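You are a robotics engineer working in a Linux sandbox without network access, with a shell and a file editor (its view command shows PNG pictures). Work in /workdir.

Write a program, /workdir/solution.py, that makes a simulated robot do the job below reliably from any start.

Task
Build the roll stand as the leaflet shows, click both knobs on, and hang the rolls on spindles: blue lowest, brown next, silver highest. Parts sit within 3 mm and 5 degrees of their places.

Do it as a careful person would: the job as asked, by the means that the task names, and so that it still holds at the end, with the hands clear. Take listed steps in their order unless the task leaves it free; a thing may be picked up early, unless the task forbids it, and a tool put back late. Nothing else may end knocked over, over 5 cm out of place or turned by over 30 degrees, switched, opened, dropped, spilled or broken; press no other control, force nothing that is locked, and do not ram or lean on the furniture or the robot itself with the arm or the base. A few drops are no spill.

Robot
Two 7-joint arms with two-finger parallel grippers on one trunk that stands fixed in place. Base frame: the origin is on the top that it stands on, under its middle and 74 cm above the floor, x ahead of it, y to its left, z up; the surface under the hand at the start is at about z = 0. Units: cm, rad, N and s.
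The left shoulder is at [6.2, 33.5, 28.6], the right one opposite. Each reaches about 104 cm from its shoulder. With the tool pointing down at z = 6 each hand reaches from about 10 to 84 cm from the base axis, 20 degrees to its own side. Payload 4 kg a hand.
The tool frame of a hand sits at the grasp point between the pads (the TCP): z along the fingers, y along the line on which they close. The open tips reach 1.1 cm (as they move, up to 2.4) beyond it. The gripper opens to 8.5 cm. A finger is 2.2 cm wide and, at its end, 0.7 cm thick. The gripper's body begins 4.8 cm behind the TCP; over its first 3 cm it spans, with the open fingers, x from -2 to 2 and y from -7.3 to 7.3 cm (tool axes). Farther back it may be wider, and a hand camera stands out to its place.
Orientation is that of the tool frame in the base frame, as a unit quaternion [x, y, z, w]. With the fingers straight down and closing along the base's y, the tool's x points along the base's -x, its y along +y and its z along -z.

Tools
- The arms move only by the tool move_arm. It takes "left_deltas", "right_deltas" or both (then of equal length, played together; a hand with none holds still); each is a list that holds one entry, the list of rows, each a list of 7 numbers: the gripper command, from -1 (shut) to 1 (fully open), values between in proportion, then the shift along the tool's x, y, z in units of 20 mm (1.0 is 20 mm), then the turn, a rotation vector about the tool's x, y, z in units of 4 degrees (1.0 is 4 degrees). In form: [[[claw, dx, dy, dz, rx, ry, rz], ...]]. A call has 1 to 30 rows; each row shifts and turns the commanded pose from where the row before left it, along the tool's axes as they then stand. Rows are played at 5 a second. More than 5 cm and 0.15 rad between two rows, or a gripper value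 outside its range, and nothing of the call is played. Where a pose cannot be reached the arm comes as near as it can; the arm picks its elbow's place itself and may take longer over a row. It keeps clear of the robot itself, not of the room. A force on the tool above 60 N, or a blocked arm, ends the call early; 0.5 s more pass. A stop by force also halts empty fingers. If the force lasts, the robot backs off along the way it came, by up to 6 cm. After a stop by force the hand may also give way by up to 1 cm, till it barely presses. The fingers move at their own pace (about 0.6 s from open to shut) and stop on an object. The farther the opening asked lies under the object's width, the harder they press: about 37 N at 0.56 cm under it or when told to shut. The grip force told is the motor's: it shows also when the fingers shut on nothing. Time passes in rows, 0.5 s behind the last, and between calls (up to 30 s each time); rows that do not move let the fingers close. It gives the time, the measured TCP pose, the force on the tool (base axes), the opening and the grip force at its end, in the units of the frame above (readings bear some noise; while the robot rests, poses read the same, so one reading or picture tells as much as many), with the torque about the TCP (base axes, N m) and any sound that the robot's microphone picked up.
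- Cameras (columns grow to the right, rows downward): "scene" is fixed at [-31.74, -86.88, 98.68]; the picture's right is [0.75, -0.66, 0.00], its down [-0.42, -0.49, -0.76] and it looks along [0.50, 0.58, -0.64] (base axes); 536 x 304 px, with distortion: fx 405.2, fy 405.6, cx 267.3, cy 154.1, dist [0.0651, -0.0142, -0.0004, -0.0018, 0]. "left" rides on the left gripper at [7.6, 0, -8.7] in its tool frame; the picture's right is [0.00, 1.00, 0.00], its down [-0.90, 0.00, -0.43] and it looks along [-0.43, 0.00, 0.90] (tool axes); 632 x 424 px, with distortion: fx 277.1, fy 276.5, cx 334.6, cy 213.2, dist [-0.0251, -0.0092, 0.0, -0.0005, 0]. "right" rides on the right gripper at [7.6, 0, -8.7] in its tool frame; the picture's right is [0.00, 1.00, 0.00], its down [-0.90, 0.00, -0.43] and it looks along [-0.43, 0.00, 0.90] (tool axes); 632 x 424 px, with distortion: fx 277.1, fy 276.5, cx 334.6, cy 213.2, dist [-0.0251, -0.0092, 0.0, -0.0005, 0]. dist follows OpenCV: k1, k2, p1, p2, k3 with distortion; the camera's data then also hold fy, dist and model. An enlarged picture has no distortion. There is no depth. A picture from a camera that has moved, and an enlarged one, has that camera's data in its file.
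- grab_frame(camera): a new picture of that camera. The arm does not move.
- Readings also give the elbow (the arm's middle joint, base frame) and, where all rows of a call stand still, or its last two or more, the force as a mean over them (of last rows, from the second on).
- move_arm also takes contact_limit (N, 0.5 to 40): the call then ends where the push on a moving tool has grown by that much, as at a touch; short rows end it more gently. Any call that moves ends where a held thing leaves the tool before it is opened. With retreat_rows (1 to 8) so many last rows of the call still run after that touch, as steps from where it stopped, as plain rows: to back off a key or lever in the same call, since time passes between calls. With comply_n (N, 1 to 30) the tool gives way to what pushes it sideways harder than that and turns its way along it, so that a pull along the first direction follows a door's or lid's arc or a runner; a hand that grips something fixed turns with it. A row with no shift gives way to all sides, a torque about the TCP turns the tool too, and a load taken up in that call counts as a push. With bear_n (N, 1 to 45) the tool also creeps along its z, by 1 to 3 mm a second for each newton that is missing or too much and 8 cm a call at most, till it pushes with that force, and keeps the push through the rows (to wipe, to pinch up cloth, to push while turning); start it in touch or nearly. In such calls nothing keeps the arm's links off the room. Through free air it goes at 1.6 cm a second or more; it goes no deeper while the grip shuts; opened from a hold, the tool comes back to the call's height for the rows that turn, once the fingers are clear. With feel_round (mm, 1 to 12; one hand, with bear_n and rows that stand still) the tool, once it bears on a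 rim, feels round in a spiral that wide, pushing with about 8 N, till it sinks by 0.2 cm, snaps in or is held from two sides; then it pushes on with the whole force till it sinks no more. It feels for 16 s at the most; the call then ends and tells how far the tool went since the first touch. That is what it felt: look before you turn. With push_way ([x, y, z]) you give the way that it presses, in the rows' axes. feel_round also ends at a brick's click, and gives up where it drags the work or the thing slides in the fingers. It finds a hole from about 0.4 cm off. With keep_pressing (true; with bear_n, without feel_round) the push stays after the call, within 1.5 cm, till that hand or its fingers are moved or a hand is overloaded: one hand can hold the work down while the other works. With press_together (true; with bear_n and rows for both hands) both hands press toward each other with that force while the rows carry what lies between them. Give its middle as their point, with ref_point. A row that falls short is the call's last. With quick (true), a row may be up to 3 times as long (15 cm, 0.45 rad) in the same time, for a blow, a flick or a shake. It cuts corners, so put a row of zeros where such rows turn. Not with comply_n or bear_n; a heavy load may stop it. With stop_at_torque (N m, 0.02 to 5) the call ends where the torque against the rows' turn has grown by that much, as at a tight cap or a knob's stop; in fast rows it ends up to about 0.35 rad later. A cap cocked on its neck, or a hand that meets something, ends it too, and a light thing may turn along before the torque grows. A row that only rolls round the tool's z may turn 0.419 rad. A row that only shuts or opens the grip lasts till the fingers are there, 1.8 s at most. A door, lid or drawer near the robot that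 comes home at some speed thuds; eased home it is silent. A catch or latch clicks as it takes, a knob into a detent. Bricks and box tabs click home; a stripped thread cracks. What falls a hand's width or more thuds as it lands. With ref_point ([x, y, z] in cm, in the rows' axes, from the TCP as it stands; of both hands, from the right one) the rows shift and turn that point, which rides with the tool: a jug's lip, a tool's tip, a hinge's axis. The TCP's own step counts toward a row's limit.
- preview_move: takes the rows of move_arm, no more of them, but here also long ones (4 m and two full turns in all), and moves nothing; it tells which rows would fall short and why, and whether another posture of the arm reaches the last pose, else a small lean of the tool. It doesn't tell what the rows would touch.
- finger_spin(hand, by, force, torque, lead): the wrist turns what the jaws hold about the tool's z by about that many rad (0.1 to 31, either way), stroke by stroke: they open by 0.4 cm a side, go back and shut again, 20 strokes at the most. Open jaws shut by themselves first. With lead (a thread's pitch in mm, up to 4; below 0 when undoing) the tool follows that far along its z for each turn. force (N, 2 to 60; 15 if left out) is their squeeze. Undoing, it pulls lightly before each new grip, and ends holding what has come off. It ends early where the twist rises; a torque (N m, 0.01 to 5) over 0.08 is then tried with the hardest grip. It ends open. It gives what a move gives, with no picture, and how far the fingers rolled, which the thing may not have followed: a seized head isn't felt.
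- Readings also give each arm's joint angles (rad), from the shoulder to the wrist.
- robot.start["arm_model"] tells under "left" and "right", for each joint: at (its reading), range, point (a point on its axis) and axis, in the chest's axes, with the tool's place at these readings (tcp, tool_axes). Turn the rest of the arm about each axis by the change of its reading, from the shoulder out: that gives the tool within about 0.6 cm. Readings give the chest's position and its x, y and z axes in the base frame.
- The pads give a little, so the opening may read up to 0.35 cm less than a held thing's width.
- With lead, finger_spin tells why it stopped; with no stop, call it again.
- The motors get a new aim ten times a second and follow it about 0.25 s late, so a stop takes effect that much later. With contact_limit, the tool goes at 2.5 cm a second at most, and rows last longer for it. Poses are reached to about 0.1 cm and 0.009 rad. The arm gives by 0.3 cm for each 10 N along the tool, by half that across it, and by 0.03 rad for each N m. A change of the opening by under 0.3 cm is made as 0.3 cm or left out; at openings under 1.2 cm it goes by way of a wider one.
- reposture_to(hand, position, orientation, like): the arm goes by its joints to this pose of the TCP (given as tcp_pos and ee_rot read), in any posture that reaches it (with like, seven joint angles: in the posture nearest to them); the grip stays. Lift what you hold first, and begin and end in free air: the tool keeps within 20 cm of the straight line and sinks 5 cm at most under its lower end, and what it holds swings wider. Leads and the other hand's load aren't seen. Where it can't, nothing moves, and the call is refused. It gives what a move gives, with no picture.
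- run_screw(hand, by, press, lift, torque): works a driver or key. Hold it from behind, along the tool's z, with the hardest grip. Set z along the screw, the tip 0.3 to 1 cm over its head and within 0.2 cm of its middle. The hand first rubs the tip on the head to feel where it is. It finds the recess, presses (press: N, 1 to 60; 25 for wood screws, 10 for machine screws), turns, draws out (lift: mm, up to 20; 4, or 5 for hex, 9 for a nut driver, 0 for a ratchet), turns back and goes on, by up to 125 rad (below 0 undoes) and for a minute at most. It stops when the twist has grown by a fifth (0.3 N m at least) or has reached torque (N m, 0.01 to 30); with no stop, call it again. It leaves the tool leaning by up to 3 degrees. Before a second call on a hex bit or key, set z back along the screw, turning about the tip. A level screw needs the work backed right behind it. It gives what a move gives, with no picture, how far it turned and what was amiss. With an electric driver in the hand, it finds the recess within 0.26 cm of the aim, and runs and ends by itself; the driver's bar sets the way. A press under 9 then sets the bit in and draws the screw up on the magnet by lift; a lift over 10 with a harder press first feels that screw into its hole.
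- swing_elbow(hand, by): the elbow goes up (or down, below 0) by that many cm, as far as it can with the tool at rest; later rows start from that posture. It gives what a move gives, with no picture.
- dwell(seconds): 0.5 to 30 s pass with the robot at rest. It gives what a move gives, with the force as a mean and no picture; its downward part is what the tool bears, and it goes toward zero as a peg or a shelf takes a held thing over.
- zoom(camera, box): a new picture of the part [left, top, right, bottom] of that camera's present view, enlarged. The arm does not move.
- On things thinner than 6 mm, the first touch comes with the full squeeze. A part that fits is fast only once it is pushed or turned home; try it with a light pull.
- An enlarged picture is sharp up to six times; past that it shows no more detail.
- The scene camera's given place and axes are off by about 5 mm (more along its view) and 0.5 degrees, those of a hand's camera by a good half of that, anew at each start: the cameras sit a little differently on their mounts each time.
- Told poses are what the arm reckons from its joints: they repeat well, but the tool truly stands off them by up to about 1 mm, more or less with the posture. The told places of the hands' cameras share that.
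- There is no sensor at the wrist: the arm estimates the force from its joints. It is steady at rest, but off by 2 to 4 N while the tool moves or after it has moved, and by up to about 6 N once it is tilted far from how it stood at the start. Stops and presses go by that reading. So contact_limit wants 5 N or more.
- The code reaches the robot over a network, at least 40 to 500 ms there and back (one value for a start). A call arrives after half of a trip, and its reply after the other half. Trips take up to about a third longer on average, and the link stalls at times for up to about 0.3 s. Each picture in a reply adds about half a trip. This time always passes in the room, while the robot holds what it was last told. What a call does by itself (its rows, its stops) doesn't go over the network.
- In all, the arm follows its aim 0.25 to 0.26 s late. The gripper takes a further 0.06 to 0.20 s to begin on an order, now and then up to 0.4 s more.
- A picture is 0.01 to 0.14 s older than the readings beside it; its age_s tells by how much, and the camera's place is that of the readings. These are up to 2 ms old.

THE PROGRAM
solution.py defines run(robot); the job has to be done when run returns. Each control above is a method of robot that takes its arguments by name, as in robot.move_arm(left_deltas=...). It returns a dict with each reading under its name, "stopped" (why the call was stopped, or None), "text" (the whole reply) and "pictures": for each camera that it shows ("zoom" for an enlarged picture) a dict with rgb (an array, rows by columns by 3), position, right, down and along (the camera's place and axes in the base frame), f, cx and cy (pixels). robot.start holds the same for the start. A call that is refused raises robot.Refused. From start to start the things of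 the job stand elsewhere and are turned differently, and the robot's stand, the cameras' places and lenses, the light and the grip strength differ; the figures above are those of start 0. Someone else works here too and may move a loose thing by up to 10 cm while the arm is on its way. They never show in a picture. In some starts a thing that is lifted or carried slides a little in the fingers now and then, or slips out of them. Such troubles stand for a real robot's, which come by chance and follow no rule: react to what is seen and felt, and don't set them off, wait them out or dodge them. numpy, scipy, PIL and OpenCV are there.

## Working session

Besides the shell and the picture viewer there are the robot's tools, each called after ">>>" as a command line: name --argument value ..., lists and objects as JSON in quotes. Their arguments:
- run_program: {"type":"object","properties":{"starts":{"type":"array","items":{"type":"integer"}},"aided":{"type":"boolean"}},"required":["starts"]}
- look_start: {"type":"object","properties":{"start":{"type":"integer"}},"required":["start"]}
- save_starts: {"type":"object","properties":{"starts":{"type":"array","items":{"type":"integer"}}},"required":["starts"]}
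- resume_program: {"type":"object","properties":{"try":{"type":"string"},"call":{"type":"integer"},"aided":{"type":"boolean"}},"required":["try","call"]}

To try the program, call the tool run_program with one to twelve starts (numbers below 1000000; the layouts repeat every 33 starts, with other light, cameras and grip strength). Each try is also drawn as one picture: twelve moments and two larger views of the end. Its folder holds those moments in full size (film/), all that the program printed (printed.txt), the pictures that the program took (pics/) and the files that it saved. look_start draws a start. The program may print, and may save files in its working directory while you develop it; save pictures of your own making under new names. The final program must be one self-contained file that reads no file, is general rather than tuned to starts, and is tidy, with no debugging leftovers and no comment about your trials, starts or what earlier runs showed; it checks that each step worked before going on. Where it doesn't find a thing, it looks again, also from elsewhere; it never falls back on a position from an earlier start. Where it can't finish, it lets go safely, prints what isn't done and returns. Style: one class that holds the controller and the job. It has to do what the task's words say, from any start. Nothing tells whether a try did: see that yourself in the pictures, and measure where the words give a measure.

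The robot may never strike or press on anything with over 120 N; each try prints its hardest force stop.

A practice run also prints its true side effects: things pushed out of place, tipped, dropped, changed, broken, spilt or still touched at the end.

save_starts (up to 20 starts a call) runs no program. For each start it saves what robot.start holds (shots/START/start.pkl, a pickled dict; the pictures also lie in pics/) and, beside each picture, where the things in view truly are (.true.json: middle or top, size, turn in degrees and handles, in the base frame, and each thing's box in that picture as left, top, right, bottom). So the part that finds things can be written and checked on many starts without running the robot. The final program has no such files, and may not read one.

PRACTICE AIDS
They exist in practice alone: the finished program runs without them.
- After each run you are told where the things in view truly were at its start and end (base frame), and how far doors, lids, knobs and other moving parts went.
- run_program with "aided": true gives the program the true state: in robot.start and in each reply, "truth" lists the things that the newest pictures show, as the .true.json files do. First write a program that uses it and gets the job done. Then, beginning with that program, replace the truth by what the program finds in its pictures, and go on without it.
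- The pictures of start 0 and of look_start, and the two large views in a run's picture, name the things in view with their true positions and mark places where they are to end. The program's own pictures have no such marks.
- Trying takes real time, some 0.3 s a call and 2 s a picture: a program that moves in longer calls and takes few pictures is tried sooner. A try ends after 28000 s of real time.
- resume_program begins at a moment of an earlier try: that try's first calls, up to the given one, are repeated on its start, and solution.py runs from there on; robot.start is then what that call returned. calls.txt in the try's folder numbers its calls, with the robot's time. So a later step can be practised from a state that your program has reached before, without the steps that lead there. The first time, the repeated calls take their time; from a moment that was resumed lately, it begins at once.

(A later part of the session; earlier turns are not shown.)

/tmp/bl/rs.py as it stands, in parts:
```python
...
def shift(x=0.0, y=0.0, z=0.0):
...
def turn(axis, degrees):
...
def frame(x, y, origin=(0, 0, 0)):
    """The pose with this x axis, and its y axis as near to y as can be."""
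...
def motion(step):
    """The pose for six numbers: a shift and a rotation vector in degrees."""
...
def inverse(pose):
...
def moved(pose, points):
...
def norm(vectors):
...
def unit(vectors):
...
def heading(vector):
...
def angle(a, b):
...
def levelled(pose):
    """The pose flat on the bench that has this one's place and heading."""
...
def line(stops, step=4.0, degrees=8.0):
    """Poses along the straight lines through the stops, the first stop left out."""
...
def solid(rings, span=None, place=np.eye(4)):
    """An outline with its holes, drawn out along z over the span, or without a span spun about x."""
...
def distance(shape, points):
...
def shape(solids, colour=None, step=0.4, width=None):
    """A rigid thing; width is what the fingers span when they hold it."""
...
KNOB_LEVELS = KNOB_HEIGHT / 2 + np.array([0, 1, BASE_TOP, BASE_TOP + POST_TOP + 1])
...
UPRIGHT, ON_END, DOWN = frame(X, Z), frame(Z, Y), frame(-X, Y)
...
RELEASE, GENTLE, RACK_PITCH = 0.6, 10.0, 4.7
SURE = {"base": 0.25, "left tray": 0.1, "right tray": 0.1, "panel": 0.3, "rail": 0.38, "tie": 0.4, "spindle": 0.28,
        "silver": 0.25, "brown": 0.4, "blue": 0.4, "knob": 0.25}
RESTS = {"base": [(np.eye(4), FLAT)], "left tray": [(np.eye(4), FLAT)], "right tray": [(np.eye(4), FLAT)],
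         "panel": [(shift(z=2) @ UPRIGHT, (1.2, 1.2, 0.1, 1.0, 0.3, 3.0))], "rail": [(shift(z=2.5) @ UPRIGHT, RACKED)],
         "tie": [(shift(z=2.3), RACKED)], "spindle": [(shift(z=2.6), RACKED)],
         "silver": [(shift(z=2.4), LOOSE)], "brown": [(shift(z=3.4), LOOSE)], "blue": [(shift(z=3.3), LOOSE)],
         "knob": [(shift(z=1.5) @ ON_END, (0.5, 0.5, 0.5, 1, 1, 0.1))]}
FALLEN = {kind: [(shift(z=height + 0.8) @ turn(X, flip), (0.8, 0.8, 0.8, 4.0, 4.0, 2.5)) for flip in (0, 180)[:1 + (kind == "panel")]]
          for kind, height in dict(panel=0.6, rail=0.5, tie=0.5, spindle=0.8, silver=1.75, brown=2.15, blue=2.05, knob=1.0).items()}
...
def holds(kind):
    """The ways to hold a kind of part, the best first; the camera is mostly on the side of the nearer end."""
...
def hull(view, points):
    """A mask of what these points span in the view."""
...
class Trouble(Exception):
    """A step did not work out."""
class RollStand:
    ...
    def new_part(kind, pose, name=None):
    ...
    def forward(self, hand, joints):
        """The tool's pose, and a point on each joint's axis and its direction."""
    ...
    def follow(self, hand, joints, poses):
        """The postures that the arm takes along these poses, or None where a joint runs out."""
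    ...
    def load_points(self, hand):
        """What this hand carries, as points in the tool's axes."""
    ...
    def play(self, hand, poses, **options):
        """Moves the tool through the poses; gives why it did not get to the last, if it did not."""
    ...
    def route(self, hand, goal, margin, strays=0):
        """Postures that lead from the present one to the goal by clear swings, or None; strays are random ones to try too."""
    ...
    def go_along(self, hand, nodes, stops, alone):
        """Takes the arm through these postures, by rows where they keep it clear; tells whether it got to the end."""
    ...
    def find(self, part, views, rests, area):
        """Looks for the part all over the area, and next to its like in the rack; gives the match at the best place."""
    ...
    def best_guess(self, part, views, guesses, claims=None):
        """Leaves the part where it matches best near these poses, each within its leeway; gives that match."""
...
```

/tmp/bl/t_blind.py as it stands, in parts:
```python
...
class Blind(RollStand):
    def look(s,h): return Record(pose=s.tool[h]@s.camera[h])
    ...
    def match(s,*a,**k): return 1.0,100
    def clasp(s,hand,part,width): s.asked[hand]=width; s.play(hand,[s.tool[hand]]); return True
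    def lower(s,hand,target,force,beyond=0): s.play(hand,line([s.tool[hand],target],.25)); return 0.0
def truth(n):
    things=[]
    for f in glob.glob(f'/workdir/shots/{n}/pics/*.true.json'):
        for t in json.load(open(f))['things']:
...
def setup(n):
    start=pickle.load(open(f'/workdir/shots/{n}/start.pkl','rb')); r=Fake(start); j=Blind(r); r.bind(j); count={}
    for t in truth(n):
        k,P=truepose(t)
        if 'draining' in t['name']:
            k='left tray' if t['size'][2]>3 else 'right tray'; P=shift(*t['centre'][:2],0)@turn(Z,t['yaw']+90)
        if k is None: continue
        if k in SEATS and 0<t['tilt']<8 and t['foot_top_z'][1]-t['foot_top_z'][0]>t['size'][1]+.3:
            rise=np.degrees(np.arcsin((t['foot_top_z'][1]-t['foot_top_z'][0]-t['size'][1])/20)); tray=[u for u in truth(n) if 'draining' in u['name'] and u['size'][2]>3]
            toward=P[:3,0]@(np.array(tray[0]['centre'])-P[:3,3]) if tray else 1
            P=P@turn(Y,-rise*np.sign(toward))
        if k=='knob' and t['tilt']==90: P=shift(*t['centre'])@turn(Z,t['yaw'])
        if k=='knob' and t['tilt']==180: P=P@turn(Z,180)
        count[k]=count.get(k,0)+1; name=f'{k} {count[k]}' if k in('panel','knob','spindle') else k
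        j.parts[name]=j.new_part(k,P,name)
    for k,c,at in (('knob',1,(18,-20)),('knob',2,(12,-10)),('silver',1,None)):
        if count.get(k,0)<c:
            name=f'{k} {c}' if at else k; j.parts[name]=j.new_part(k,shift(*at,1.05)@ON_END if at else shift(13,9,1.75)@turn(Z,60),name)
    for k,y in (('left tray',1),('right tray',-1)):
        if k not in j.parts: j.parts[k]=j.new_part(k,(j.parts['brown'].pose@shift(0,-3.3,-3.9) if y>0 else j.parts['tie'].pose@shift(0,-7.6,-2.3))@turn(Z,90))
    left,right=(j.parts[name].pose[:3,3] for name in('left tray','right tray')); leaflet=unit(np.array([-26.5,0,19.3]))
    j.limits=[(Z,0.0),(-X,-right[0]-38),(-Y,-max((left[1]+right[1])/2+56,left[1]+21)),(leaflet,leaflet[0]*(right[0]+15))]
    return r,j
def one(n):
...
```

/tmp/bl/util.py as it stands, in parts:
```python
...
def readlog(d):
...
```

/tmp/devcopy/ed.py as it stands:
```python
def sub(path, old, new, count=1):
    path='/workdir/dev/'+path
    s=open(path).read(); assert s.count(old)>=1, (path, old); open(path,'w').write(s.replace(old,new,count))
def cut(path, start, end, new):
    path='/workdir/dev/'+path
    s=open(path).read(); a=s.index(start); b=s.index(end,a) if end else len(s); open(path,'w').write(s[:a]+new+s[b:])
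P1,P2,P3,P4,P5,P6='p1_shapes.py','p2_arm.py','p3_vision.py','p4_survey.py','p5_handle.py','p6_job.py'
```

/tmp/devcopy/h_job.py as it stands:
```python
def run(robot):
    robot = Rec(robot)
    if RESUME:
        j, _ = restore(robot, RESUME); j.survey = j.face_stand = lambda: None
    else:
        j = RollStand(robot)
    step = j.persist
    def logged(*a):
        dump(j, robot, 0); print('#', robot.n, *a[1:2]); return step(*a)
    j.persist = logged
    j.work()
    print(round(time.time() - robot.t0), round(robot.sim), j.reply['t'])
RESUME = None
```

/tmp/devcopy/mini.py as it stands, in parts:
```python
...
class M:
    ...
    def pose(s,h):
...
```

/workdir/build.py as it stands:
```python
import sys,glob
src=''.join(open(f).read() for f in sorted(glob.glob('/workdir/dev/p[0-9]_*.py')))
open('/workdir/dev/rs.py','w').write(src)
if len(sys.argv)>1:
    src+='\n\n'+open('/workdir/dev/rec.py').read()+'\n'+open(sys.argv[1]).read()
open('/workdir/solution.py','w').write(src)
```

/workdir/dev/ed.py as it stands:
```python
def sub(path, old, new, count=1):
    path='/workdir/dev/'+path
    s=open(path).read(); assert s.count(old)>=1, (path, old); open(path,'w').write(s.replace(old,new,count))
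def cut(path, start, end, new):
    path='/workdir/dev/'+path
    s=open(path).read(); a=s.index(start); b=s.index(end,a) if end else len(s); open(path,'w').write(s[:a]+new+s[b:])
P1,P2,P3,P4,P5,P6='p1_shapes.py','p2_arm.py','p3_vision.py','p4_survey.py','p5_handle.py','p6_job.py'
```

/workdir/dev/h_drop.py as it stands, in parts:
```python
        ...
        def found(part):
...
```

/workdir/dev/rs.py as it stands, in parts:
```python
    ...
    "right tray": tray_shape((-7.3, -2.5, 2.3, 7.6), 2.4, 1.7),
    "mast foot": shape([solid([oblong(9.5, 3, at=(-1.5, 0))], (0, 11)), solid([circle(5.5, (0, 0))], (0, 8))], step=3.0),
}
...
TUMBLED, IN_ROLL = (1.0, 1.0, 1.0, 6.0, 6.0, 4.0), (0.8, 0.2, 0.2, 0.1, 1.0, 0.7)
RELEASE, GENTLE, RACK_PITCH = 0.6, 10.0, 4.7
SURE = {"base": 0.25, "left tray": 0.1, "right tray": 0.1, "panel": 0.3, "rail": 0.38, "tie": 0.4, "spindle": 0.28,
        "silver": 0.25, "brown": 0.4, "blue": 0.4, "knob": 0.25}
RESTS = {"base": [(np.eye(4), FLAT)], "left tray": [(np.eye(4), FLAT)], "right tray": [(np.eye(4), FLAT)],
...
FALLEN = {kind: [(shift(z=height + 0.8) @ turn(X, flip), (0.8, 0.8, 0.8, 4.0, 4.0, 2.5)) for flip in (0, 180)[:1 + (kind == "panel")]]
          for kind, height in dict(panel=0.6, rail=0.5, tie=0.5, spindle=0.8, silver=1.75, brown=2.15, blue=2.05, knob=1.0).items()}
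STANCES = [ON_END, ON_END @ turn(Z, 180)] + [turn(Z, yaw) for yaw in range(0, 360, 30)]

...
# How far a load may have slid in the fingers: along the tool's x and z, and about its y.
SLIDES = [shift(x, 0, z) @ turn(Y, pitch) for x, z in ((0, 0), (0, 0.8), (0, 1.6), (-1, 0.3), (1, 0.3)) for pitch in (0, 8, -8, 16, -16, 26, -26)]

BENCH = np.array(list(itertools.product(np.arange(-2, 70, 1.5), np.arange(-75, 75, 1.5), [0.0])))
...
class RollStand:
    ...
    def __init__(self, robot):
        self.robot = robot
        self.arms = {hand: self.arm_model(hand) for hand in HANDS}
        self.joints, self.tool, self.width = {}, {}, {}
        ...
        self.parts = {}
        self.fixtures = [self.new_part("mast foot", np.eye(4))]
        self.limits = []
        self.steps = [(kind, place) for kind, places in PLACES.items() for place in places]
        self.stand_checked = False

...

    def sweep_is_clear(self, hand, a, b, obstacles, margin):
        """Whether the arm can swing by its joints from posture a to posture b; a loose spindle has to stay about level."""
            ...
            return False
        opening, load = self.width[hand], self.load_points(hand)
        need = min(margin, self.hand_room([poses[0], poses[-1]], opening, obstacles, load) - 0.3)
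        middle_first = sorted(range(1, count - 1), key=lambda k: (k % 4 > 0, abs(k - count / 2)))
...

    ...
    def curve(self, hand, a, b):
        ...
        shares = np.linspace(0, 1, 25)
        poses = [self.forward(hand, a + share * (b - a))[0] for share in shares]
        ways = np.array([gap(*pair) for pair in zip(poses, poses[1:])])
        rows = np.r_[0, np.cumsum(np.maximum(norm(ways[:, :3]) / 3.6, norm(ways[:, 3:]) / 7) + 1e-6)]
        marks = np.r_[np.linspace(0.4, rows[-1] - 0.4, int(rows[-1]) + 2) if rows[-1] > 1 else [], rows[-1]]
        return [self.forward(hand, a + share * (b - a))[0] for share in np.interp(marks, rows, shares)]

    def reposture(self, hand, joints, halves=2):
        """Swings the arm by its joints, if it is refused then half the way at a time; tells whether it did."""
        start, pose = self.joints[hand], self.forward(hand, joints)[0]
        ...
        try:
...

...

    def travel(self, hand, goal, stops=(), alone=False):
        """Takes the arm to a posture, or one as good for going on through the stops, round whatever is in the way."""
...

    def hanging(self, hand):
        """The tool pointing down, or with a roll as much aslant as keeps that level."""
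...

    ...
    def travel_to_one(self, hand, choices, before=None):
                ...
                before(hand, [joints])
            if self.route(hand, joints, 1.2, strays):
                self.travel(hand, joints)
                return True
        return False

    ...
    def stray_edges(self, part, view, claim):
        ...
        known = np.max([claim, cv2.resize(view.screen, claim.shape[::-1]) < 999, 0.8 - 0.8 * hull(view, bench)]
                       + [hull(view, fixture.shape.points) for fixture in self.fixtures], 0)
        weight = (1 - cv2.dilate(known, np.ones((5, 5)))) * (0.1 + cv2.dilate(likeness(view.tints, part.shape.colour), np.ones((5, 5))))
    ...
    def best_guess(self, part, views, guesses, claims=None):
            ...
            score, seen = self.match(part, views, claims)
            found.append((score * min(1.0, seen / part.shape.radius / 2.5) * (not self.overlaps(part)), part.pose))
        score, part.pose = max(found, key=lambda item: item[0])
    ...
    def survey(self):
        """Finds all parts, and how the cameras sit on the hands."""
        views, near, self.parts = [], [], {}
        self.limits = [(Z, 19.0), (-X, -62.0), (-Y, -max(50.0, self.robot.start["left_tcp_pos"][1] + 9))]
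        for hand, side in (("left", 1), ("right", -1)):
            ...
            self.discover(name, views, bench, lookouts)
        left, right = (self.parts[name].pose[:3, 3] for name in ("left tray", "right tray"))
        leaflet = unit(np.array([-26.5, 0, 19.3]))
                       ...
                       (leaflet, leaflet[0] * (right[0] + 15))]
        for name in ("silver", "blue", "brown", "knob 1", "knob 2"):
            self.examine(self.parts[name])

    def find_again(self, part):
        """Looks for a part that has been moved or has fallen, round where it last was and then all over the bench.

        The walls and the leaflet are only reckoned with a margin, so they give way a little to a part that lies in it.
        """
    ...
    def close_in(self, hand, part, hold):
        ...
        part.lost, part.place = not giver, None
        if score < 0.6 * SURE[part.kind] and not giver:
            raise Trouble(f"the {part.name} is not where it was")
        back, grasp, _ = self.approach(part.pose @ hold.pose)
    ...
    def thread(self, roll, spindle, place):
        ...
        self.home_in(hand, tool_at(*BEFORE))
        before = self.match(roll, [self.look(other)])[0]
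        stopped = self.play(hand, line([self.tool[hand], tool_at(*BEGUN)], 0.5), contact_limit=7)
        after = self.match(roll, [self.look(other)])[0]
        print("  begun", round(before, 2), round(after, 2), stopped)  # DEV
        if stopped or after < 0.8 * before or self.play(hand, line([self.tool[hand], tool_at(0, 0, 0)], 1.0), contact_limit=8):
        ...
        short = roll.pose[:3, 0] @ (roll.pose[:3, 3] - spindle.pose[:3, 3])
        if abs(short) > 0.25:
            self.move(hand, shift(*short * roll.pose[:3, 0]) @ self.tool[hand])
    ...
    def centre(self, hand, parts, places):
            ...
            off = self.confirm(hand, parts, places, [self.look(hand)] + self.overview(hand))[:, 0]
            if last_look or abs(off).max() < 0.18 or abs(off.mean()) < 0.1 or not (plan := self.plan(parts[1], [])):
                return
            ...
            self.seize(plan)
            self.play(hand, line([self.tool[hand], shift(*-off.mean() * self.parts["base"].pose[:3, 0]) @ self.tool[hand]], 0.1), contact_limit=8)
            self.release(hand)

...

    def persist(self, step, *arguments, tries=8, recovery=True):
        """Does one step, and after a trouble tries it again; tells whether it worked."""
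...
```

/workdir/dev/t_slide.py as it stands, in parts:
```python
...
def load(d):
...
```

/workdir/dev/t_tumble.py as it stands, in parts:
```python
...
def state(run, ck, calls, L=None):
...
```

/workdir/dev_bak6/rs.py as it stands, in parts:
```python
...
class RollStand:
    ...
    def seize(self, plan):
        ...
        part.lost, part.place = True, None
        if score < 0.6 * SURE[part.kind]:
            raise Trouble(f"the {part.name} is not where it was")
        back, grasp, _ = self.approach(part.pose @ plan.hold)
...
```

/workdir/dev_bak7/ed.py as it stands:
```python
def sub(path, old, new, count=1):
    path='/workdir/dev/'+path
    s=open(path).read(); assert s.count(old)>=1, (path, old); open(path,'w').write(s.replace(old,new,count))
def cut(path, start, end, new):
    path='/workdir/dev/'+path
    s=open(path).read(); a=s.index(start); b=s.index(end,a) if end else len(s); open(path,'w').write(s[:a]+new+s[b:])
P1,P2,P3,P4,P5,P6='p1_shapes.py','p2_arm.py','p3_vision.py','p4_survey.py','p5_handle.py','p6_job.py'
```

```bash
cd /workdir/dev; cat > /tmp/tr.py <<'EOF'
import sys; sys.path.insert(0,'/workdir/dev')
from util import *
L=readlog('/workdir/runs/'+sys.argv[1]); words=sys.argv[4].split(','); last=None
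for i in range(int(sys.argv[2]),int(sys.argv[3])):
    n,k,o=L[i]
    if isinstance(o,str): continue
    T=o.get('truth',[]); T=T if isinstance(T,list) else T.get('things',[])
    s=' '.join(f"{t['name'].split()[1][:4]}{t['centre']}y{t['yaw']:.0f}dz{t['foot_top_z'][1]-t['foot_top_z'][0]-t['size'][1]:.1f}" for t in T if any(w in t['name'] for w in words) and not (t['centre'][2]==2.6))
    h='left' if 'left_deltas' in k or k.get('hand')=='left' or k.get('camera')=='left' else 'right'
    if s and s!=last: print(i,n[:4],h[0],len(k.get(h+'_deltas',[[]])[0]),s)
    last=s or last
EOF
python3 /tmp/tr.py 026_start173 425 505 foil,spindle | cut -c1-150; echo; python3 /tmp/tr.py 026_start173 550 594 foil,spindle | cut -c1-150; python3 - <<'EOF'
import json,glob
for n in (0,3,9):
  for f in glob.glob(f'/workdir/shots/{n}/pics/*scene*.true.json'):
    print([t for t in json.load(open(f))['things'] if 'leaflet' in t['name']])
EOF
```

```text
425 move r 12 spin[24.0, -1.4, 10.3]y-87dz0.6 foil[24.0, -1.5, 9.7]y94dz0.0
431 move l 1 spin[24.0, -1.4, 10.3]y-87dz0.6 foil[23.9, -1.5, 9.7]y94dz0.2
432 move l 3 spin[24.1, -1.3, 11.2]y-87dz0.7 foil[24.4, -1.2, 11.7]y93dz0.2
433 move l 3 spin[25.5, -0.7, 15.9]y-86dz0.8 foil[25.7, -0.6, 16.4]y94dz0.2
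434 grab l 0 spin[25.5, -0.7, 15.9]y-86dz0.8 foil[25.7, -0.6, 16.4]y93dz0.2
435 move l 17 spin[47.2, 16.0, 26.6]y180dz4.0 foil[34.0, 16.0, 27.9]y0dz2.0
436 move r 25 spin[47.2, 16.0, 26.2]y180dz4.7 foil[34.0, 16.0, 27.9]y0dz2.5
439 move l 15 spin[37.8, 13.1, 10.4]y113dz19.7 foil[33.9, 25.4, 23.8]y-82dz14.7
440 move r 26 spin[37.8, 13.1, 10.4]y113dz19.6 foil[33.9, 25.4, 23.8]y-82dz14.7
444 move r 2 spin[37.8, 13.0, 10.4]y113dz19.6 foil[33.9, 25.4, 23.8]y-82dz14.7
445 move r 10 spin[37.8, 13.0, 10.4]y113dz19.6 foil[33.9, 25.4, 23.8]y-82dz14.8
447 move l 14 spin[43.1, 7.1, 1.3]y106dz1.4 foil[33.8, 25.7, 30.7]y-87dz16.5
448 move r 1 spin[43.1, 7.1, 1.3]y106dz1.4 foil[33.8, 25.7, 30.7]y-87dz16.4
452 move l 15 spin[43.1, 7.1, 1.3]y106dz1.4 foil[34.7, 15.9, 26.6]y-177dz16.7
453 move r 25 spin[43.1, 7.1, 1.3]y106dz1.4 foil[34.8, 15.9, 26.6]y-176dz16.8
454 grab l 0 spin[43.1, 7.1, 1.3]y106dz1.4 foil[34.8, 15.9, 26.6]y-177dz16.8
456 move l 15 spin[43.1, 7.1, 1.3]y106dz1.4 foil[22.0, 37.0, 26.6]y-88dz16.7
457 move r 17 spin[43.1, 7.1, 1.3]y106dz1.4 foil[22.0, 37.0, 26.7]y-87dz16.8
459 move r 15 spin[43.1, 7.1, 1.3]y106dz1.4 foil[22.1, 37.0, 26.7]y-87dz16.8
461 move l 9 spin[43.1, 7.1, 1.3]y106dz1.4 foil[44.0, 36.9, 26.7]y-88dz16.8
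462 move r 7 spin[43.1, 7.1, 1.3]y106dz1.4 foil[43.9, 36.9, 26.7]y-87dz16.7
463 grab r 0 spin[43.1, 7.1, 1.3]y106dz1.4 foil[44.0, 36.9, 26.7]y-87dz16.7
468 move l 9 spin[43.1, 7.1, 1.3]y106dz1.4 foil[22.0, 37.1, 26.6]y-87dz16.7
478 move r 4 spin[43.1, 7.1, 3.4]y106dz1.5 foil[22.0, 37.1, 26.6]y-88dz16.7
479 move r 3 spin[43.1, 7.1, 8.2]y106dz1.5 foil[22.0, 37.1, 26.6]y-88dz16.7
481 move r 17 spin[44.1, -37.6, 28.0]y90dz0.5 foil[22.0, 37.1, 26.6]y-88dz16.7
482 move l 9 spin[44.1, -37.5, 28.0]y90dz0.6 foil[33.2, 16.2, 23.4]y-79dz15.8
483 move r 11 spin[47.5, -17.7, 34.1]y148dz0.7 foil[33.2, 16.2, 23.4]y-79dz15.8
484 move r 11 spin[48.5, -4.4, 37.0]y-158dz7.3 foil[33.2, 16.2, 23.5]y-79dz15.8
485 move r 10 spin[54.8, -5.6, 32.8]y-101dz10.1 foil[33.2, 16.2, 23.4]y-79dz15.8
486 move r 10 spin[42.5, -11.0, 30.9]y-49dz1.4 foil[33.2, 16.2, 23.5]y-79dz15.8
487 move r 5 spin[46.2, -7.6, 22.3]y-49dz1.3 foil[33.2, 16.2, 23.5]y-79dz15.8
488 move r 8 spin[32.3, 8.9, 22.4]y-49dz1.0 foil[33.2, 16.2, 23.4]y-79dz15.8
490 grab r 0 spin[32.3, 8.9, 22.4]y-49dz1.1 foil[33.2, 16.2, 23.5]y-79dz15.8
493 move r 10 spin[49.3, -3.7, 23.4]y-51dz1.2 foil[33.2, 16.2, 23.4]y-79dz15.8
494 move r 1 spin[49.3, -3.6, 23.5]y-51dz1.4 foil[33.2, 16.2, 23.5]y-79dz15.8
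496 move r 6 spin[47.3, -1.3, 23.7]y-51dz1.3 foil[33.2, 16.2, 23.4]y-79dz15.8
497 grab l 0 spin[47.4, -1.3, 23.7]y-51dz1.4 foil[33.2, 16.2, 23.5]y-79dz15.8
498 move r 23 spin[42.1, 5.5, 23.9]y-51dz1.3 foil[30.4, 23.8, 4.9]y-88dz1.5
499 move l 1 spin[42.2, 5.5, 23.9]y-51dz1.3 foil[30.4, 23.8, 4.9]y-88dz1.4
502 move r 11 spin[20.5, -16.2, 28.0]y0dz0.4 foil[30.4, 23.8, 4.9]y-88dz1.4
503 move l 22 spin[20.6, -16.1, 27.9]y0dz0.4 foil[30.4, 23.8, 4.9]y-88dz1.4

550 grab l 0 spin[24.3, -1.7, 15.1]y-91dz1.8 foil[24.5, -1.6, 15.7]y89dz2.3
551 move l 2 spin[23.8, -1.9, 12.7]y-88dz0.3 foil[24.0, -1.7, 13.2]y92dz1.3
552 move l 1 spin[24.0, -1.8, 12.7]y-88dz0.4 foil[24.1, -1.7, 13.3]y92dz1.4
553 move l 1 spin[23.9, -1.9, 12.7]y-88dz0.4 foil[24.0, -1.7, 13.3]y92dz1.4
554 grab l 0 spin[23.9, -1.9, 12.7]y-88dz0.5 foil[24.0, -1.7, 13.3]y92dz1.4
555 move l 1 spin[24.0, -1.8, 12.7]y-88dz0.6 foil[24.1, -1.7, 13.3]y92dz1.5
556 move l 1 spin[23.9, -1.8, 12.7]y-88dz0.6 foil[24.0, -1.6, 13.2]y92dz1.6
557 move l 1 spin[23.9, -1.9, 12.8]y-88dz0.4 foil[24.0, -1.8, 13.3]y92dz1.4
558 move l 14 spin[24.1, -1.8, 10.3]y-87dz0.4 foil[24.1, -1.7, 9.9]y92dz1.5
560 move l 1 spin[24.1, -1.8, 10.3]y-87dz0.4 foil[24.0, -1.7, 9.7]y93dz1.4
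573 move r 3 spin[24.1, -1.6, 10.3]y-87dz0.4 foil[24.0, -1.5, 9.7]y93dz1.4
574 move r 1 spin[24.1, -1.7, 10.3]y-87dz0.4 foil[24.0, -1.7, 9.7]y93dz1.4
588 move r 2 spin[24.0, -1.6, 10.3]y-87dz0.4 foil[24.0, -1.5, 9.7]y93dz1.4
589 move r 1 spin[24.1, -1.7, 10.3]y-87dz0.4 foil[24.0, -1.7, 9.7]y93dz1.4
[{'name': 'roll stand leaflet', 'centre': [60.8, 10.7, 13.3], 'size': [42.0, 19.3, 26.5], 'yaw': -91.0, 'tilt': 0, 'foot_top_z': [0.0, 26.5], 'box': [230, 50, 334, 149]}]
[{'name': 'roll stand leaflet', 'centre': [58.1, -3.5, 13.3], 'size': [42.0, 19.3, 26.5], 'yaw': -91.0, 'tilt': 0, 'foot_top_z': [0.0, 26.5], 'box': [273, 71, 356, 171]}]
[{'name': 'roll stand leaflet', 'centre': [62.7, -5.7, 13.3], 'size': [42.0, 19.3, 26.5], 'yaw': -90.0, 'tilt': 0, 'foot_top_z': [0.0, 26.5], 'box': [275, 79, 345, 173]}]
```

```bash
cd /workdir/dev; cat > /tmp/d7.py <<'EOF'
import sys; sys.path.insert(0,'/workdir/dev')
from util import *
def path(run,c,h):
    L=readlog('/workdir/runs/'+run); o=L[c-1][2]
    P=shift(*o[h+'_tcp_pos']); P[:3,:3]=Rotation.from_quat(o[h+'_ee_rot']).as_matrix()
    for r in L[c][1][h+'_deltas'][0]:
        P=P@motion(np.array(r[1:])*[2,2,2,4,4,4]); print(P[:3,3].round(1),round(np.degrees(np.arcsin(P[2,0]))),round(heading(P[:3,0])),end=' | ')
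path('026_start173',435,'left')
EOF
python3 /tmp/d7.py; grep -n "thread" /workdir/runs/02[1-6]*/verbose.txt | cut -c15-120 | head -30
```

```text
023_start103/verbose.txt:103:  thread [ 0.11 -0.06  0.37  0.   -0.56  0.22] [0.4, 1.2, -1.4]
023_start103/verbose.txt:124:  thread [ 0.28 -0.05  0.36  0.    0.25 -0.32] [-1.4, 0.4, 0.4]
023_start111/verbose.txt:102:  thread [-0.09  0.01  0.02  0.    0.62 -0.02] [0.1, -1.5, -0.5]
023_start118/verbose.txt:109:  thread [ 0.01  0.08 -0.02 -0.    0.09  0.25] [-0.6, 0.6, -0.8]
023_start118/verbose.txt:130:  thread [-0.94  0.08 -3.86  0.02 15.69 -0.17] [-1.7, -6.5, -0.2]
023_start118/verbose.txt:151:  thread [-0.43  0.11  0.3  -0.   -1.7  -0.2 ] [0.1, -6.8, -0.6]
023_start122/verbose.txt:109:  thread [-0.32  0.05  0.1   0.   -1.25  0.3 ] [-0.7, 7.1, -2.5]
023_start122/verbose.txt:132:  thread [ 0.24  0.06  0.32  0.   -0.31  0.19] [2.3, 0.9, -2.2]
023_start122/verbose.txt:153:  thread [ 0.24 -0.11  0.34 -0.   -0.23 -0.02] [0.3, -0.4, -3.3]
023_start129/verbose.txt:108:  thread [ 0.06  0.08  0.23 -0.    1.16  0.17] [0.5, -1.1, -1.1]
023_start129/verbose.txt:129:  thread [-0.01 -0.06 -0.06  0.    0.97 -0.09] [0.7, -0.9, -1.5]
023_start129/verbose.txt:150:  thread [-0.08 -0.05 -0.36  0.    0.99 -0.01] [0.1, -1.3, 0.1]
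026_start172/verbose.txt:168:  thread [ 0.03 -0.15  0.08 -0.    0.29  0.23] [0.5, 1.6, -0.3]
026_start173/verbose.txt:138:  thread [ 0.39 -0.06  0.22  0.   -0.38  0.06] [-0.5, 1.4, -0.5]
026_start173/verbose.txt:185:  thread [-0.19  0.09  0.09 -0.   -0.94 -0.37] [3.5, 0.9, -0.3]Traceback (most recent call last):
  File "/tmp/d7.py", line 8, in <module>
    path('026_start173',435,'left')
    ~~~~^^^^^^^^^^^^^^^^^^^^^^^^^^^
  File "/tmp/d7.py", line 5, in path
    P=shift(*o[h+'_tcp_pos']); P[:3,:3]=Rotation.from_quat(o[h+'_ee_rot']).as_matrix()
             ~^^^^^^^^^^^^^^
KeyError: 'left_tcp_pos'
```

```bash
cd /workdir/dev; sed -i "s/o=L\[c-1\]\[2\]/o=next(L[k][2] for k in range(c-1,0,-1) if 'left_tcp_pos' in L[k][2])/" /tmp/d7.py; python3 /tmp/d7.py; sed -n 1,30p replay.py | head -40
```

```text
[27.4 -0.1 18.2] -1 91 | [27.9  0.8 18.8] -4 86 | [28.4  1.7 19.4] -7 81 | [28.9  2.7 20.1] -9 76 | [29.4  3.6 20.8] -11 70 | [29.9  4.6 21.5] -12 64 | [30.4  5.6 22.3] -13 58 | [30.9  6.6 23. ] -13 52 | [31.4  7.7 23.9] -13 46 | [31.8  8.7 24.7] -12 39 | [32.3  9.8 25.5] -11 33 | [32.6 10.9 26.4] -9 27 | [33.  12.1 27.2] -7 21 | [33.3 13.2 28. ] -5 15 | [33.6 14.3 28.9] -3 9 | [33.9 15.5 29.7] 0 3 | [34. 16. 30.] 1 0 | """Replays a logged run through its own solution.py and draws what the program believed on each picture: /tmp/ov/<run>_<call>.png"""
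import sys, os, pickle, cv2, numpy as np, runpy, io, contextlib
sys.path.insert(0,'/workdir/dev')
from util import readlog, dec
def replay(d, first=0, last=10**6, code=None, each=None):
    L=readlog('/workdir/runs/'+d); os.makedirs('/tmp/ov',exist_ok=True); os.chdir('/tmp/ov')
    G=runpy.run_path(code or f'/workdir/runs/{d}/solution.py'); g=G['run'].__globals__; R=g['RollStand']; state={}
    class Done(BaseException): pass
    class Player:
        class Refused(Exception): pass
        def __init__(s,r): s.start=dec(L[0][2]); s.n=0; s.t0=0; s.sim=0
        def __getattr__(s,n):
            def f(**k):
                flush(); s.n+=1
                if s.n>=len(L) or s.n>last: raise Done
                assert L[s.n][0]==n,(s.n,n,L[s.n][0])
                if isinstance(L[s.n][2],str): raise s.Refused(L[s.n][2])
                return dec(L[s.n][2])
            return f
    def flush():
        if 'v' in state:
            j,v,n=state.pop('v')
            if n>=first:
                if each: each(g,j,v,n)
                cv2.imwrite(f'/tmp/ov/{d}_{n}.png',draw(g,j,v))
    look=R.look
    def spy(j,*a,**k):
        v=look(j,*a,**k); state['v']=(j,v,j.robot.n); return v
    R.look=spy; g['Rec']=Player; g['dump']=lambda *a:None
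    try: G['run'](None)
```

```bash
cd /workdir/dev; python3 - <<'EOF'
from ed import *
sub(P1,'''    "mast foot": shape(''','''    "leaflet": shape([solid([[(0, 0), (19.3, 0), (19.3, 26.5)]], (-21, 21), frame(X, Z))], "white", step=1.0),
    "mast foot": shape(''')
EOF
cd ..; python3 build.py dev/h_drop.py; cat > dev/t_leaf.py <<'EOF'
from t_tumble import *
import glob, json, re
for run in sorted(glob.glob('/workdir/runs/02[1-6]_start*')):
    run=run.split('/')[-1]; L=readlog('/workdir/runs/'+run); n=int(run.split('start')[1])%33
    cks=sorted(int(f.split('_')[-1][:-4]) for f in glob.glob(f'/workdir/runs/{run}/ck_*')); cks=[c for c in cks if c>0]
    if not cks or cks[0]>90: continue
    pics=[c for c in range(cks[0]) if L[c][0]=='grab_frame'][:8]
    j,views=state(run,cks[0],pics,L); t=time.time()
    tr=[t for f in glob.glob(f'/workdir/shots/{n}/pics/*.true.json') for t in json.load(open(f))['things'] if 'leaflet' in t['name']][0]
    left,right=(j.parts[k].pose[:3,3] for k in('left tray','right tray'))
    p=j.new_part('leaflet',np.eye(4))
    s=j.best_guess(p,views,[(shift(right[0]+16.5+dx,(left[1]+right[1])/2+dy),(1.0,1.5,.1,.1,.3,1.0)) for dx in (-1,1) for dy in (-9,-6,-3,0,3,6,9)])
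    c=moved(p.pose,np.array([9.65,0,13.25]))
    print(run,round(s,2),(c-tr['centre']).round(1),round(heading(p.pose[:3,0])-90-tr['yaw'],1),(np.array(tr['centre'][:2])-[right[0]+9.65,(left[1]+right[1])/2]).round(1),round(time.time()-t),flush=True)
EOF
cd dev; OMP_NUM_THREADS=1 python3 t_leaf.py
```

```text
022_start113 0.36 [0.2 0.4 0.1] 0.1 [16.9  0.2] 2
022_start116 0.37 [0.2 0.2 0.2] -0.0 [17.  -0.2] 2
023_start102 0.34 [0.2 0.1 0.2] 0.3 [17.5 -2. ] 2
023_start103 0.36 [0.2 0.2 0.4] 0.7 [17.9  0.3] 2
023_start111 0.44 [ 0.1 -0.   0.5] 0.1 [17.3 -1.2] 1
023_start118 0.33 [ 0.2 -0.1  0.2] 0.1 [17.   3.5] 2
023_start122 0.4 [0.1 0.  0.6] 0.3 [17.4 -4.3] 2
023_start129 0.37 [0.2 0.2 0.3] -0.2 [17.2  2.8] 2
024_start133 0.45 [ 0.2 -0.   0.5] -0.0 [16.9  3.1] 2
024_start139 0.31 [0.2 0.1 0.4] 0.2 [17.1 -5.4] 2
025_start171 0.41 [0.3 0.2 0.2] 0.1 [17.4 -1.5] 2
025_start172 0.32 [0.2 0.  0.5] 0.2 [17.2 -5.3] 2
026_start172 0.33 [0.2 0.  0.4] 0.2 [17.2 -5.3] 2
026_start173 0.35 [0.2 0.3 0.3] -0.0 [17.3  3.9] 2
```

```bash
cd /workdir/dev; python3 - <<'EOF'
from ed import *
# leaflet
sub(P2,'''        self.fixtures = [self.new_part("mast foot", np.eye(4))]
        self.limits = []
''','''        self.fixtures, self.limits = [], []
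''')
sub(P4,'''        views, near, self.parts = [], [], {}
''','''        views, near, self.parts, self.fixtures = [], [], {}, [self.new_part("mast foot", np.eye(4))]
''')
cut(P4,'''        left, right = (self.parts[name]''','''        for name in ("silver", "blue", "brown", "knob 1"''','''        self.mark_out(views + near)
''')
sub(P4,'''    def find_again(self''','''    def mark_out(self, views):
        """Reckons where the walls are from the trays, and finds the leaflet; where that does not show, its whole row is kept clear."""
        left, right = (self.parts[name].pose[:3, 3] for name in ("left tray", "right tray"))
        middle, leaflet = (left[1] + right[1]) / 2, self.new_part("leaflet", np.eye(4))
        self.limits = [(Z, 0.0), (-X, -right[0] - 38), (-Y, -max(middle + 56, left[1] + 21))]
        guesses = [(shift(right[0] + x, middle + y), (1.0, 1.5, 0.1, 0.1, 0.3, 1.0)) for x in (15.5, 17.5) for y in range(-9, 10, 3)]
        if self.best_guess(leaflet, views, guesses) > SURE["leaflet"]:
            leaflet.pose = shift(x=-0.4) @ levelled(leaflet.pose)
            self.fixtures.append(leaflet)
        else:
            face = unit(np.array([-26.5, 0, 19.3]))
            self.limits.append((face, face[0] * (right[0] + 15)))
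        print("leaflet", len(self.fixtures), leaflet.pose[:3, 3])  # DEV

    def find_again(self''')
sub(P4,'The walls and the leaflet are only reckoned with a margin, so they give way','The walls are only reckoned with a margin, so they give way')
sub(P1,'SURE = {"base": 0.25, "left tray": 0.1, "right tray": 0.1, "panel": 0.3, "rail": 0.38, "tie": 0.4, "spindle": 0.28,\n        "silver"','SURE = {"base": 0.25, "left tray": 0.1, "right tray": 0.1, "leaflet": 0.2, "panel": 0.3, "rail": 0.38, "tie": 0.4,\n        "spindle": 0.28, "silver"')
sub(P3,'[hull(view, fixture.shape.points) for fixture','[hull(view, moved(fixture.pose, fixture.shape.points)) for fixture')
cut('t_blind.py',"    j.limits=[(Z,0.0)","    return r,j",'''    j.limits=[(Z,0.0),(-X,-right[0]-38),(-Y,-max((left[1]+right[1])/2+56,left[1]+21))]
    lf=[t for t in truth(n) if 'leaflet' in t['name']][0]
    j.fixtures=[j.new_part('mast foot',np.eye(4)),j.new_part('leaflet',shift(lf['centre'][0]-9.9,lf['centre'][1]))]
''')
# knob rests, support
sub(P1,'''silver=1.75, brown=2.15, blue=2.05, knob=1.0).items()}
''','''silver=1.75, brown=2.15, blue=2.05).items()}
FALLEN["knob"] = [(shift(z=level) @ stance, (0.5, 0.5, 0.15, 1.0, 1.0, 6.0)) for level in KNOB_LEVELS[:3] for stance in (ON_END, np.eye(4))]
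''')
cut(P3,'''            found.append((score * min(1.0, seen''',None,'''            score *= min(1.0, seen / part.shape.radius / 2.5) * (not self.overlaps(part))
            found.append((score * (0.7 if part.lost and self.floats(part) else 1.0), score, part.pose))
        _, score, part.pose = max(found, key=lambda item: item[0])
        return score

    def gaps(self, part, trays):
        """For each other part, with or without the trays, how far this one's points are from it."""
        points = moved(part.pose, part.shape.points)
        return [distance(other.shape, moved(inverse(other.pose), points)) for other in self.parts.values()
                if other is not part and (trays or other.shape.colour != "grey")]

    def overlaps(self, part):
        """Whether the part would reach deep into the bench or into another part."""
        return moved(part.pose, part.shape.points)[:, 2].min() < -0.7 or any(np.mean(gaps < -0.1) > 0.12 for gaps in self.gaps(part, False))

    def floats(self, part):
        return np.min([moved(part.pose, part.shape.points)[:, 2], *self.gaps(part, True)]) > 0.5
''')
# level swings
cut(P2,'    def sweep_is_clear(self','        opening, load = self.width[hand], self.load_points(hand)\n        need','''    def swung(self, hand, joints):
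        """The tool's pose in this posture, but tilted so that a spindle that lies loose in its load is level."""
        pose = self.forward(hand, joints)[0]
        for spindle in self.holds[hand][1:]:
            axis = (pose @ spindle.grip)[:3, 0]
            pose[:3, :3] = turn(unit(np.cross(Z, axis)), 90 - angle(axis, Z))[:3, :3] @ pose[:3, :3]
        return pose

    def sweep_is_clear(self, hand, a, b, obstacles, margin):
        """Whether the arm can swing by its joints from posture a to posture b."""
        if any(np.abs(swing - [a, b]).max() < 0.25 for swing in self.refused[hand]):
            return False
        count = int(np.abs(b - a).max() / 0.07) + 2
        postures = np.linspace(a, b, count)
        poses = [self.swung(hand, joints) for joints in postures]
        places = np.array([pose[:3, 3] for pose in poses])
        if np.max(norm(places - np.linspace(places[0], places[-1], count))) > 14 or places[:, 2].min() < places[[0, -1], 2].min() - 3:
            return False
        if self.holds[hand][1:] and self.follow(hand, a, poses[::2]) is None:
            return False
''')
sub(P2,'''        poses = [self.forward(hand, a + share * (b - a))[0] for share in shares]
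''','''        poses = [self.swung(hand, a + share * (b - a)) for share in shares]
''')
sub(P2,'''norm(ways[:, 3:]) / 7) + 1e-6)]
''','''norm(ways[:, 3:]) / 7) + 1e-6)] * (1.4 if self.holds[hand][1:] else 1)
''')
sub(P2,'''        return [self.forward(hand, a + share * (b - a))[0] for share in np.interp''','''        return [self.swung(hand, a + share * (b - a)) for share in np.interp''')
sub(P2,'''            return True
        try:
''','''            return True
        if self.holds[hand][1:]:
            return False
        try:
''')
sub(P2,'''"""Swings the arm by its joints, if it is refused then half the way at a time; tells whether it did."""''','''"""Swings the arm by its joints, if that is refused by halves, but never with a loose spindle; tells whether it did."""''')
# travel gives a truth value
cut(P2,'    def travel(self','    def hanging','''    def find_way(self, hand, goal, stops=(), alone=False):
        """Takes the arm round whatever is in the way to a posture, or one as good for going on through the stops; tells whether it did."""
        for _ in range(4):
            nodes = self.route(hand, goal, 3.0) or self.route(hand, goal, 1.2) or self.route(hand, goal, 1.2, 200)
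            if nodes is None or self.go_along(hand, nodes, stops, alone):
                return nodes is not None
        return False

    def travel(self, hand, goal, stops, alone=False):
        if not self.find_way(hand, goal, stops, alone):
            raise Trouble(f"no clear way for the {hand} arm")

''')
sub(P2,'''            if self.route(hand, joints, 1.2, strays):
                self.travel(hand, joints)
                return True
''','''            if self.route(hand, joints, 1.2, strays) and self.find_way(hand, joints):
                return True
''')
sub(P1,'for pitch in (0, 8, -8, 16, -16, 26, -26)]','\n          for pitch in (0, 8, -8, 16, -16, 26, -26, 37, -37, 48, -48)]')
sub(P1,'(1, 0.3)) \n','(1, 0.3))\n')
sub(P5,'''        if score < 0.6 * SURE[part.kind] and not giver:
''','''        if score < 0.6 * SURE[part.kind]:
''')
sub(P6,'''        before = self.match(roll, [self.look(other)])[0]
''','''        before = self.match(roll, [self.look(other)])[0]
        if before < 0.6 * SURE[roll.kind]:
            raise Trouble(f"the {roll.name} roll has shifted in the fingers")
''')
sub(P6,'if abs(short) > 0.25:','if abs(short) > 0.15:')
sub(P6,'abs(off).max() < 0.18 or abs(off.mean()) < 0.1 or','abs(off).max() < 0.27 or abs(off.mean()) < 0.17 or')
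sub(P6,'''            self.play(hand, line([self.tool[hand], shift(*-off.mean() * self.parts["base"].pose[:3, 0]) @ self.tool[hand]], 0.1), contact_limit=8)
''','''            back = -(off.mean() + np.copysign(SPRING, off.mean())) * self.parts["base"].pose[:3, 0]
            self.play(hand, line([self.tool[hand], shift(*back) @ self.tool[hand]], 0.1), contact_limit=8)
''')
sub(P1,'RELEASE, GENTLE, RACK_PITCH = 0.6, 10.0, 4.7','RELEASE, GENTLE, RACK_PITCH, SPRING = 0.6, 10.0, 4.7, 0.1')
sub(P6,'tries=8,','tries=12,')
EOF
cd ..; python3 build.py dev/h_drop.py; cat > /tmp/d8.py <<'EOF'
import sys; sys.path.insert(0,'/workdir/dev')
from t_tumble import *
import glob
run='026_start172'; L=readlog('/workdir/runs/'+run)
cks=sorted(int(f.split('_')[-1][:-4]) for f in glob.glob(f'/workdir/runs/{run}/ck_*')); print(cks)
for end,truth in ((209,(19.1,5,3.1)),(237,(20.4,2.6,3)),(294,(21.1,1.9,3.2)),(321,(19.5,4.1,3))):
    ck=max(c for c in cks if c<end); pics=[c for c in range(ck,end) if L[c][0]=='grab_frame' and L[c][1]['camera']!='scene']
    j,views=state(run,ck,pics,L); p=j.parts['knob 1']; last=p.pose; t=time.time()
    rests=RESTS['knob']+FALLEN['knob']
    s=j.find(p,views[:2],rests,[(a-24,a+24) for a in last[:2,3]]); print(pics,round(s,2),p.pose[:3,3],p.pose[:3,0],truth,round(time.time()-t))
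EOF
cd dev; OMP_NUM_THREADS=1 python3 /tmp/d8.py
```

```text
[0, 39, 67, 89, 110, 132, 168, 190, 225, 251, 281, 311, 333, 412, 451, 501, 510, 541, 550]
[190, 193, 195, 198, 202, 204, 208] 0.37 [19.24  5.2   3.74] [-0.17 -0.25  0.95] (19.1, 5, 3.1) 4
[225, 228, 230, 232, 236] 0.34 [20.45  2.63  3.12] [ 0.28 -0.96 -0.06] (20.4, 2.6, 3) 4
[281, 284, 287, 289, 293] 0.33 [21.03  2.13  3.3 ] [-0.14  0.9   0.41] (21.1, 1.9, 3.2) 3
[311, 314, 316, 318, 320] 0.35 [19.38  4.22  3.16] [-0.5   0.65  0.57] (19.5, 4.1, 3) 4
```

```bash
cd /workdir; ls; ls dev; wc -l dev/p*.py; cat build.py; cat dev/h_job.py; nproc
```

```text
build.py
dev
dev_bak1
dev_bak2
dev_bak3
dev_bak4
dev_bak5
dev_bak6
dev_bak7
mont.py
pics
runs
shots
solution.py
start0
tab.py
tab2.py
calls.py
crop.py
ed.py
h_drop.py
h_exp1.py
h_exp2.py
h_exp3.py
h_job.py
h_panel.py
h_survey.py
kin0.py
mini.py
ortho.py
p1_shapes.py
p2_arm.py
p3_vision.py
p4_survey.py
p5_handle.py
p6_job.py
rec.py
replay.py
rs.py
t_23.py
t_ax.py
t_blind.py
t_bore.py
t_cache.py
t_cal.py
t_cmd.py
t_col.py
t_dbg.py
t_det.py
t_dim.py
t_est.py
t_fall.py
t_find.py
t_fing.py
t_fit.py
t_gamma.py
t_grab.py
t_hyp.py
t_knob.py
t_leaf.py
t_lens.py
t_mount.py
t_rad.py
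t_res.py
t_room.py
t_route.py
t_show.py
t_sil.py
t_sil2.py
t_sil3.py
t_sil4.py
t_slide.py
t_slide2.py
t_survey.py
t_tumble.py
util.py
   686 dev/p1_shapes.py
   437 dev/p2_arm.py
   283 dev/p3_vision.py
   157 dev/p4_survey.py
   369 dev/p5_handle.py
   417 dev/p6_job.py
  2349 total
import sys,glob
src=''.join(open(f).read() for f in sorted(glob.glob('/workdir/dev/p[0-9]_*.py')))
open('/workdir/dev/rs.py','w').write(src)
if len(sys.argv)>1:
    src+='\n\n'+open('/workdir/dev/rec.py').read()+'\n'+open(sys.argv[1]).read()
open('/workdir/solution.py','w').write(src)
def run(robot):
    import contextlib
    robot = Rec(robot)
    with open('verbose.txt', 'w', buffering=1) as f, contextlib.redirect_stdout(f):
        if RESUME:
            j, _ = restore(robot, RESUME); j.survey = j.face_stand = lambda: None
        else:
            j = RollStand(robot)
        step = j.persist
        def logged(*a, **k):
            dump(j, robot, 0); print('#', robot.n, *a[1:2]); return step(*a, **k)
        j.persist = logged
        j.work()
    for l in open('verbose.txt'):
        if any(w in l for w in ('Trouble', 'Giving', 'The stand')): print(l.rstrip()[-150:])
    print(round(time.time() - robot.t0), round(robot.sim), j.reply['t'])
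RESUME = None
2
```

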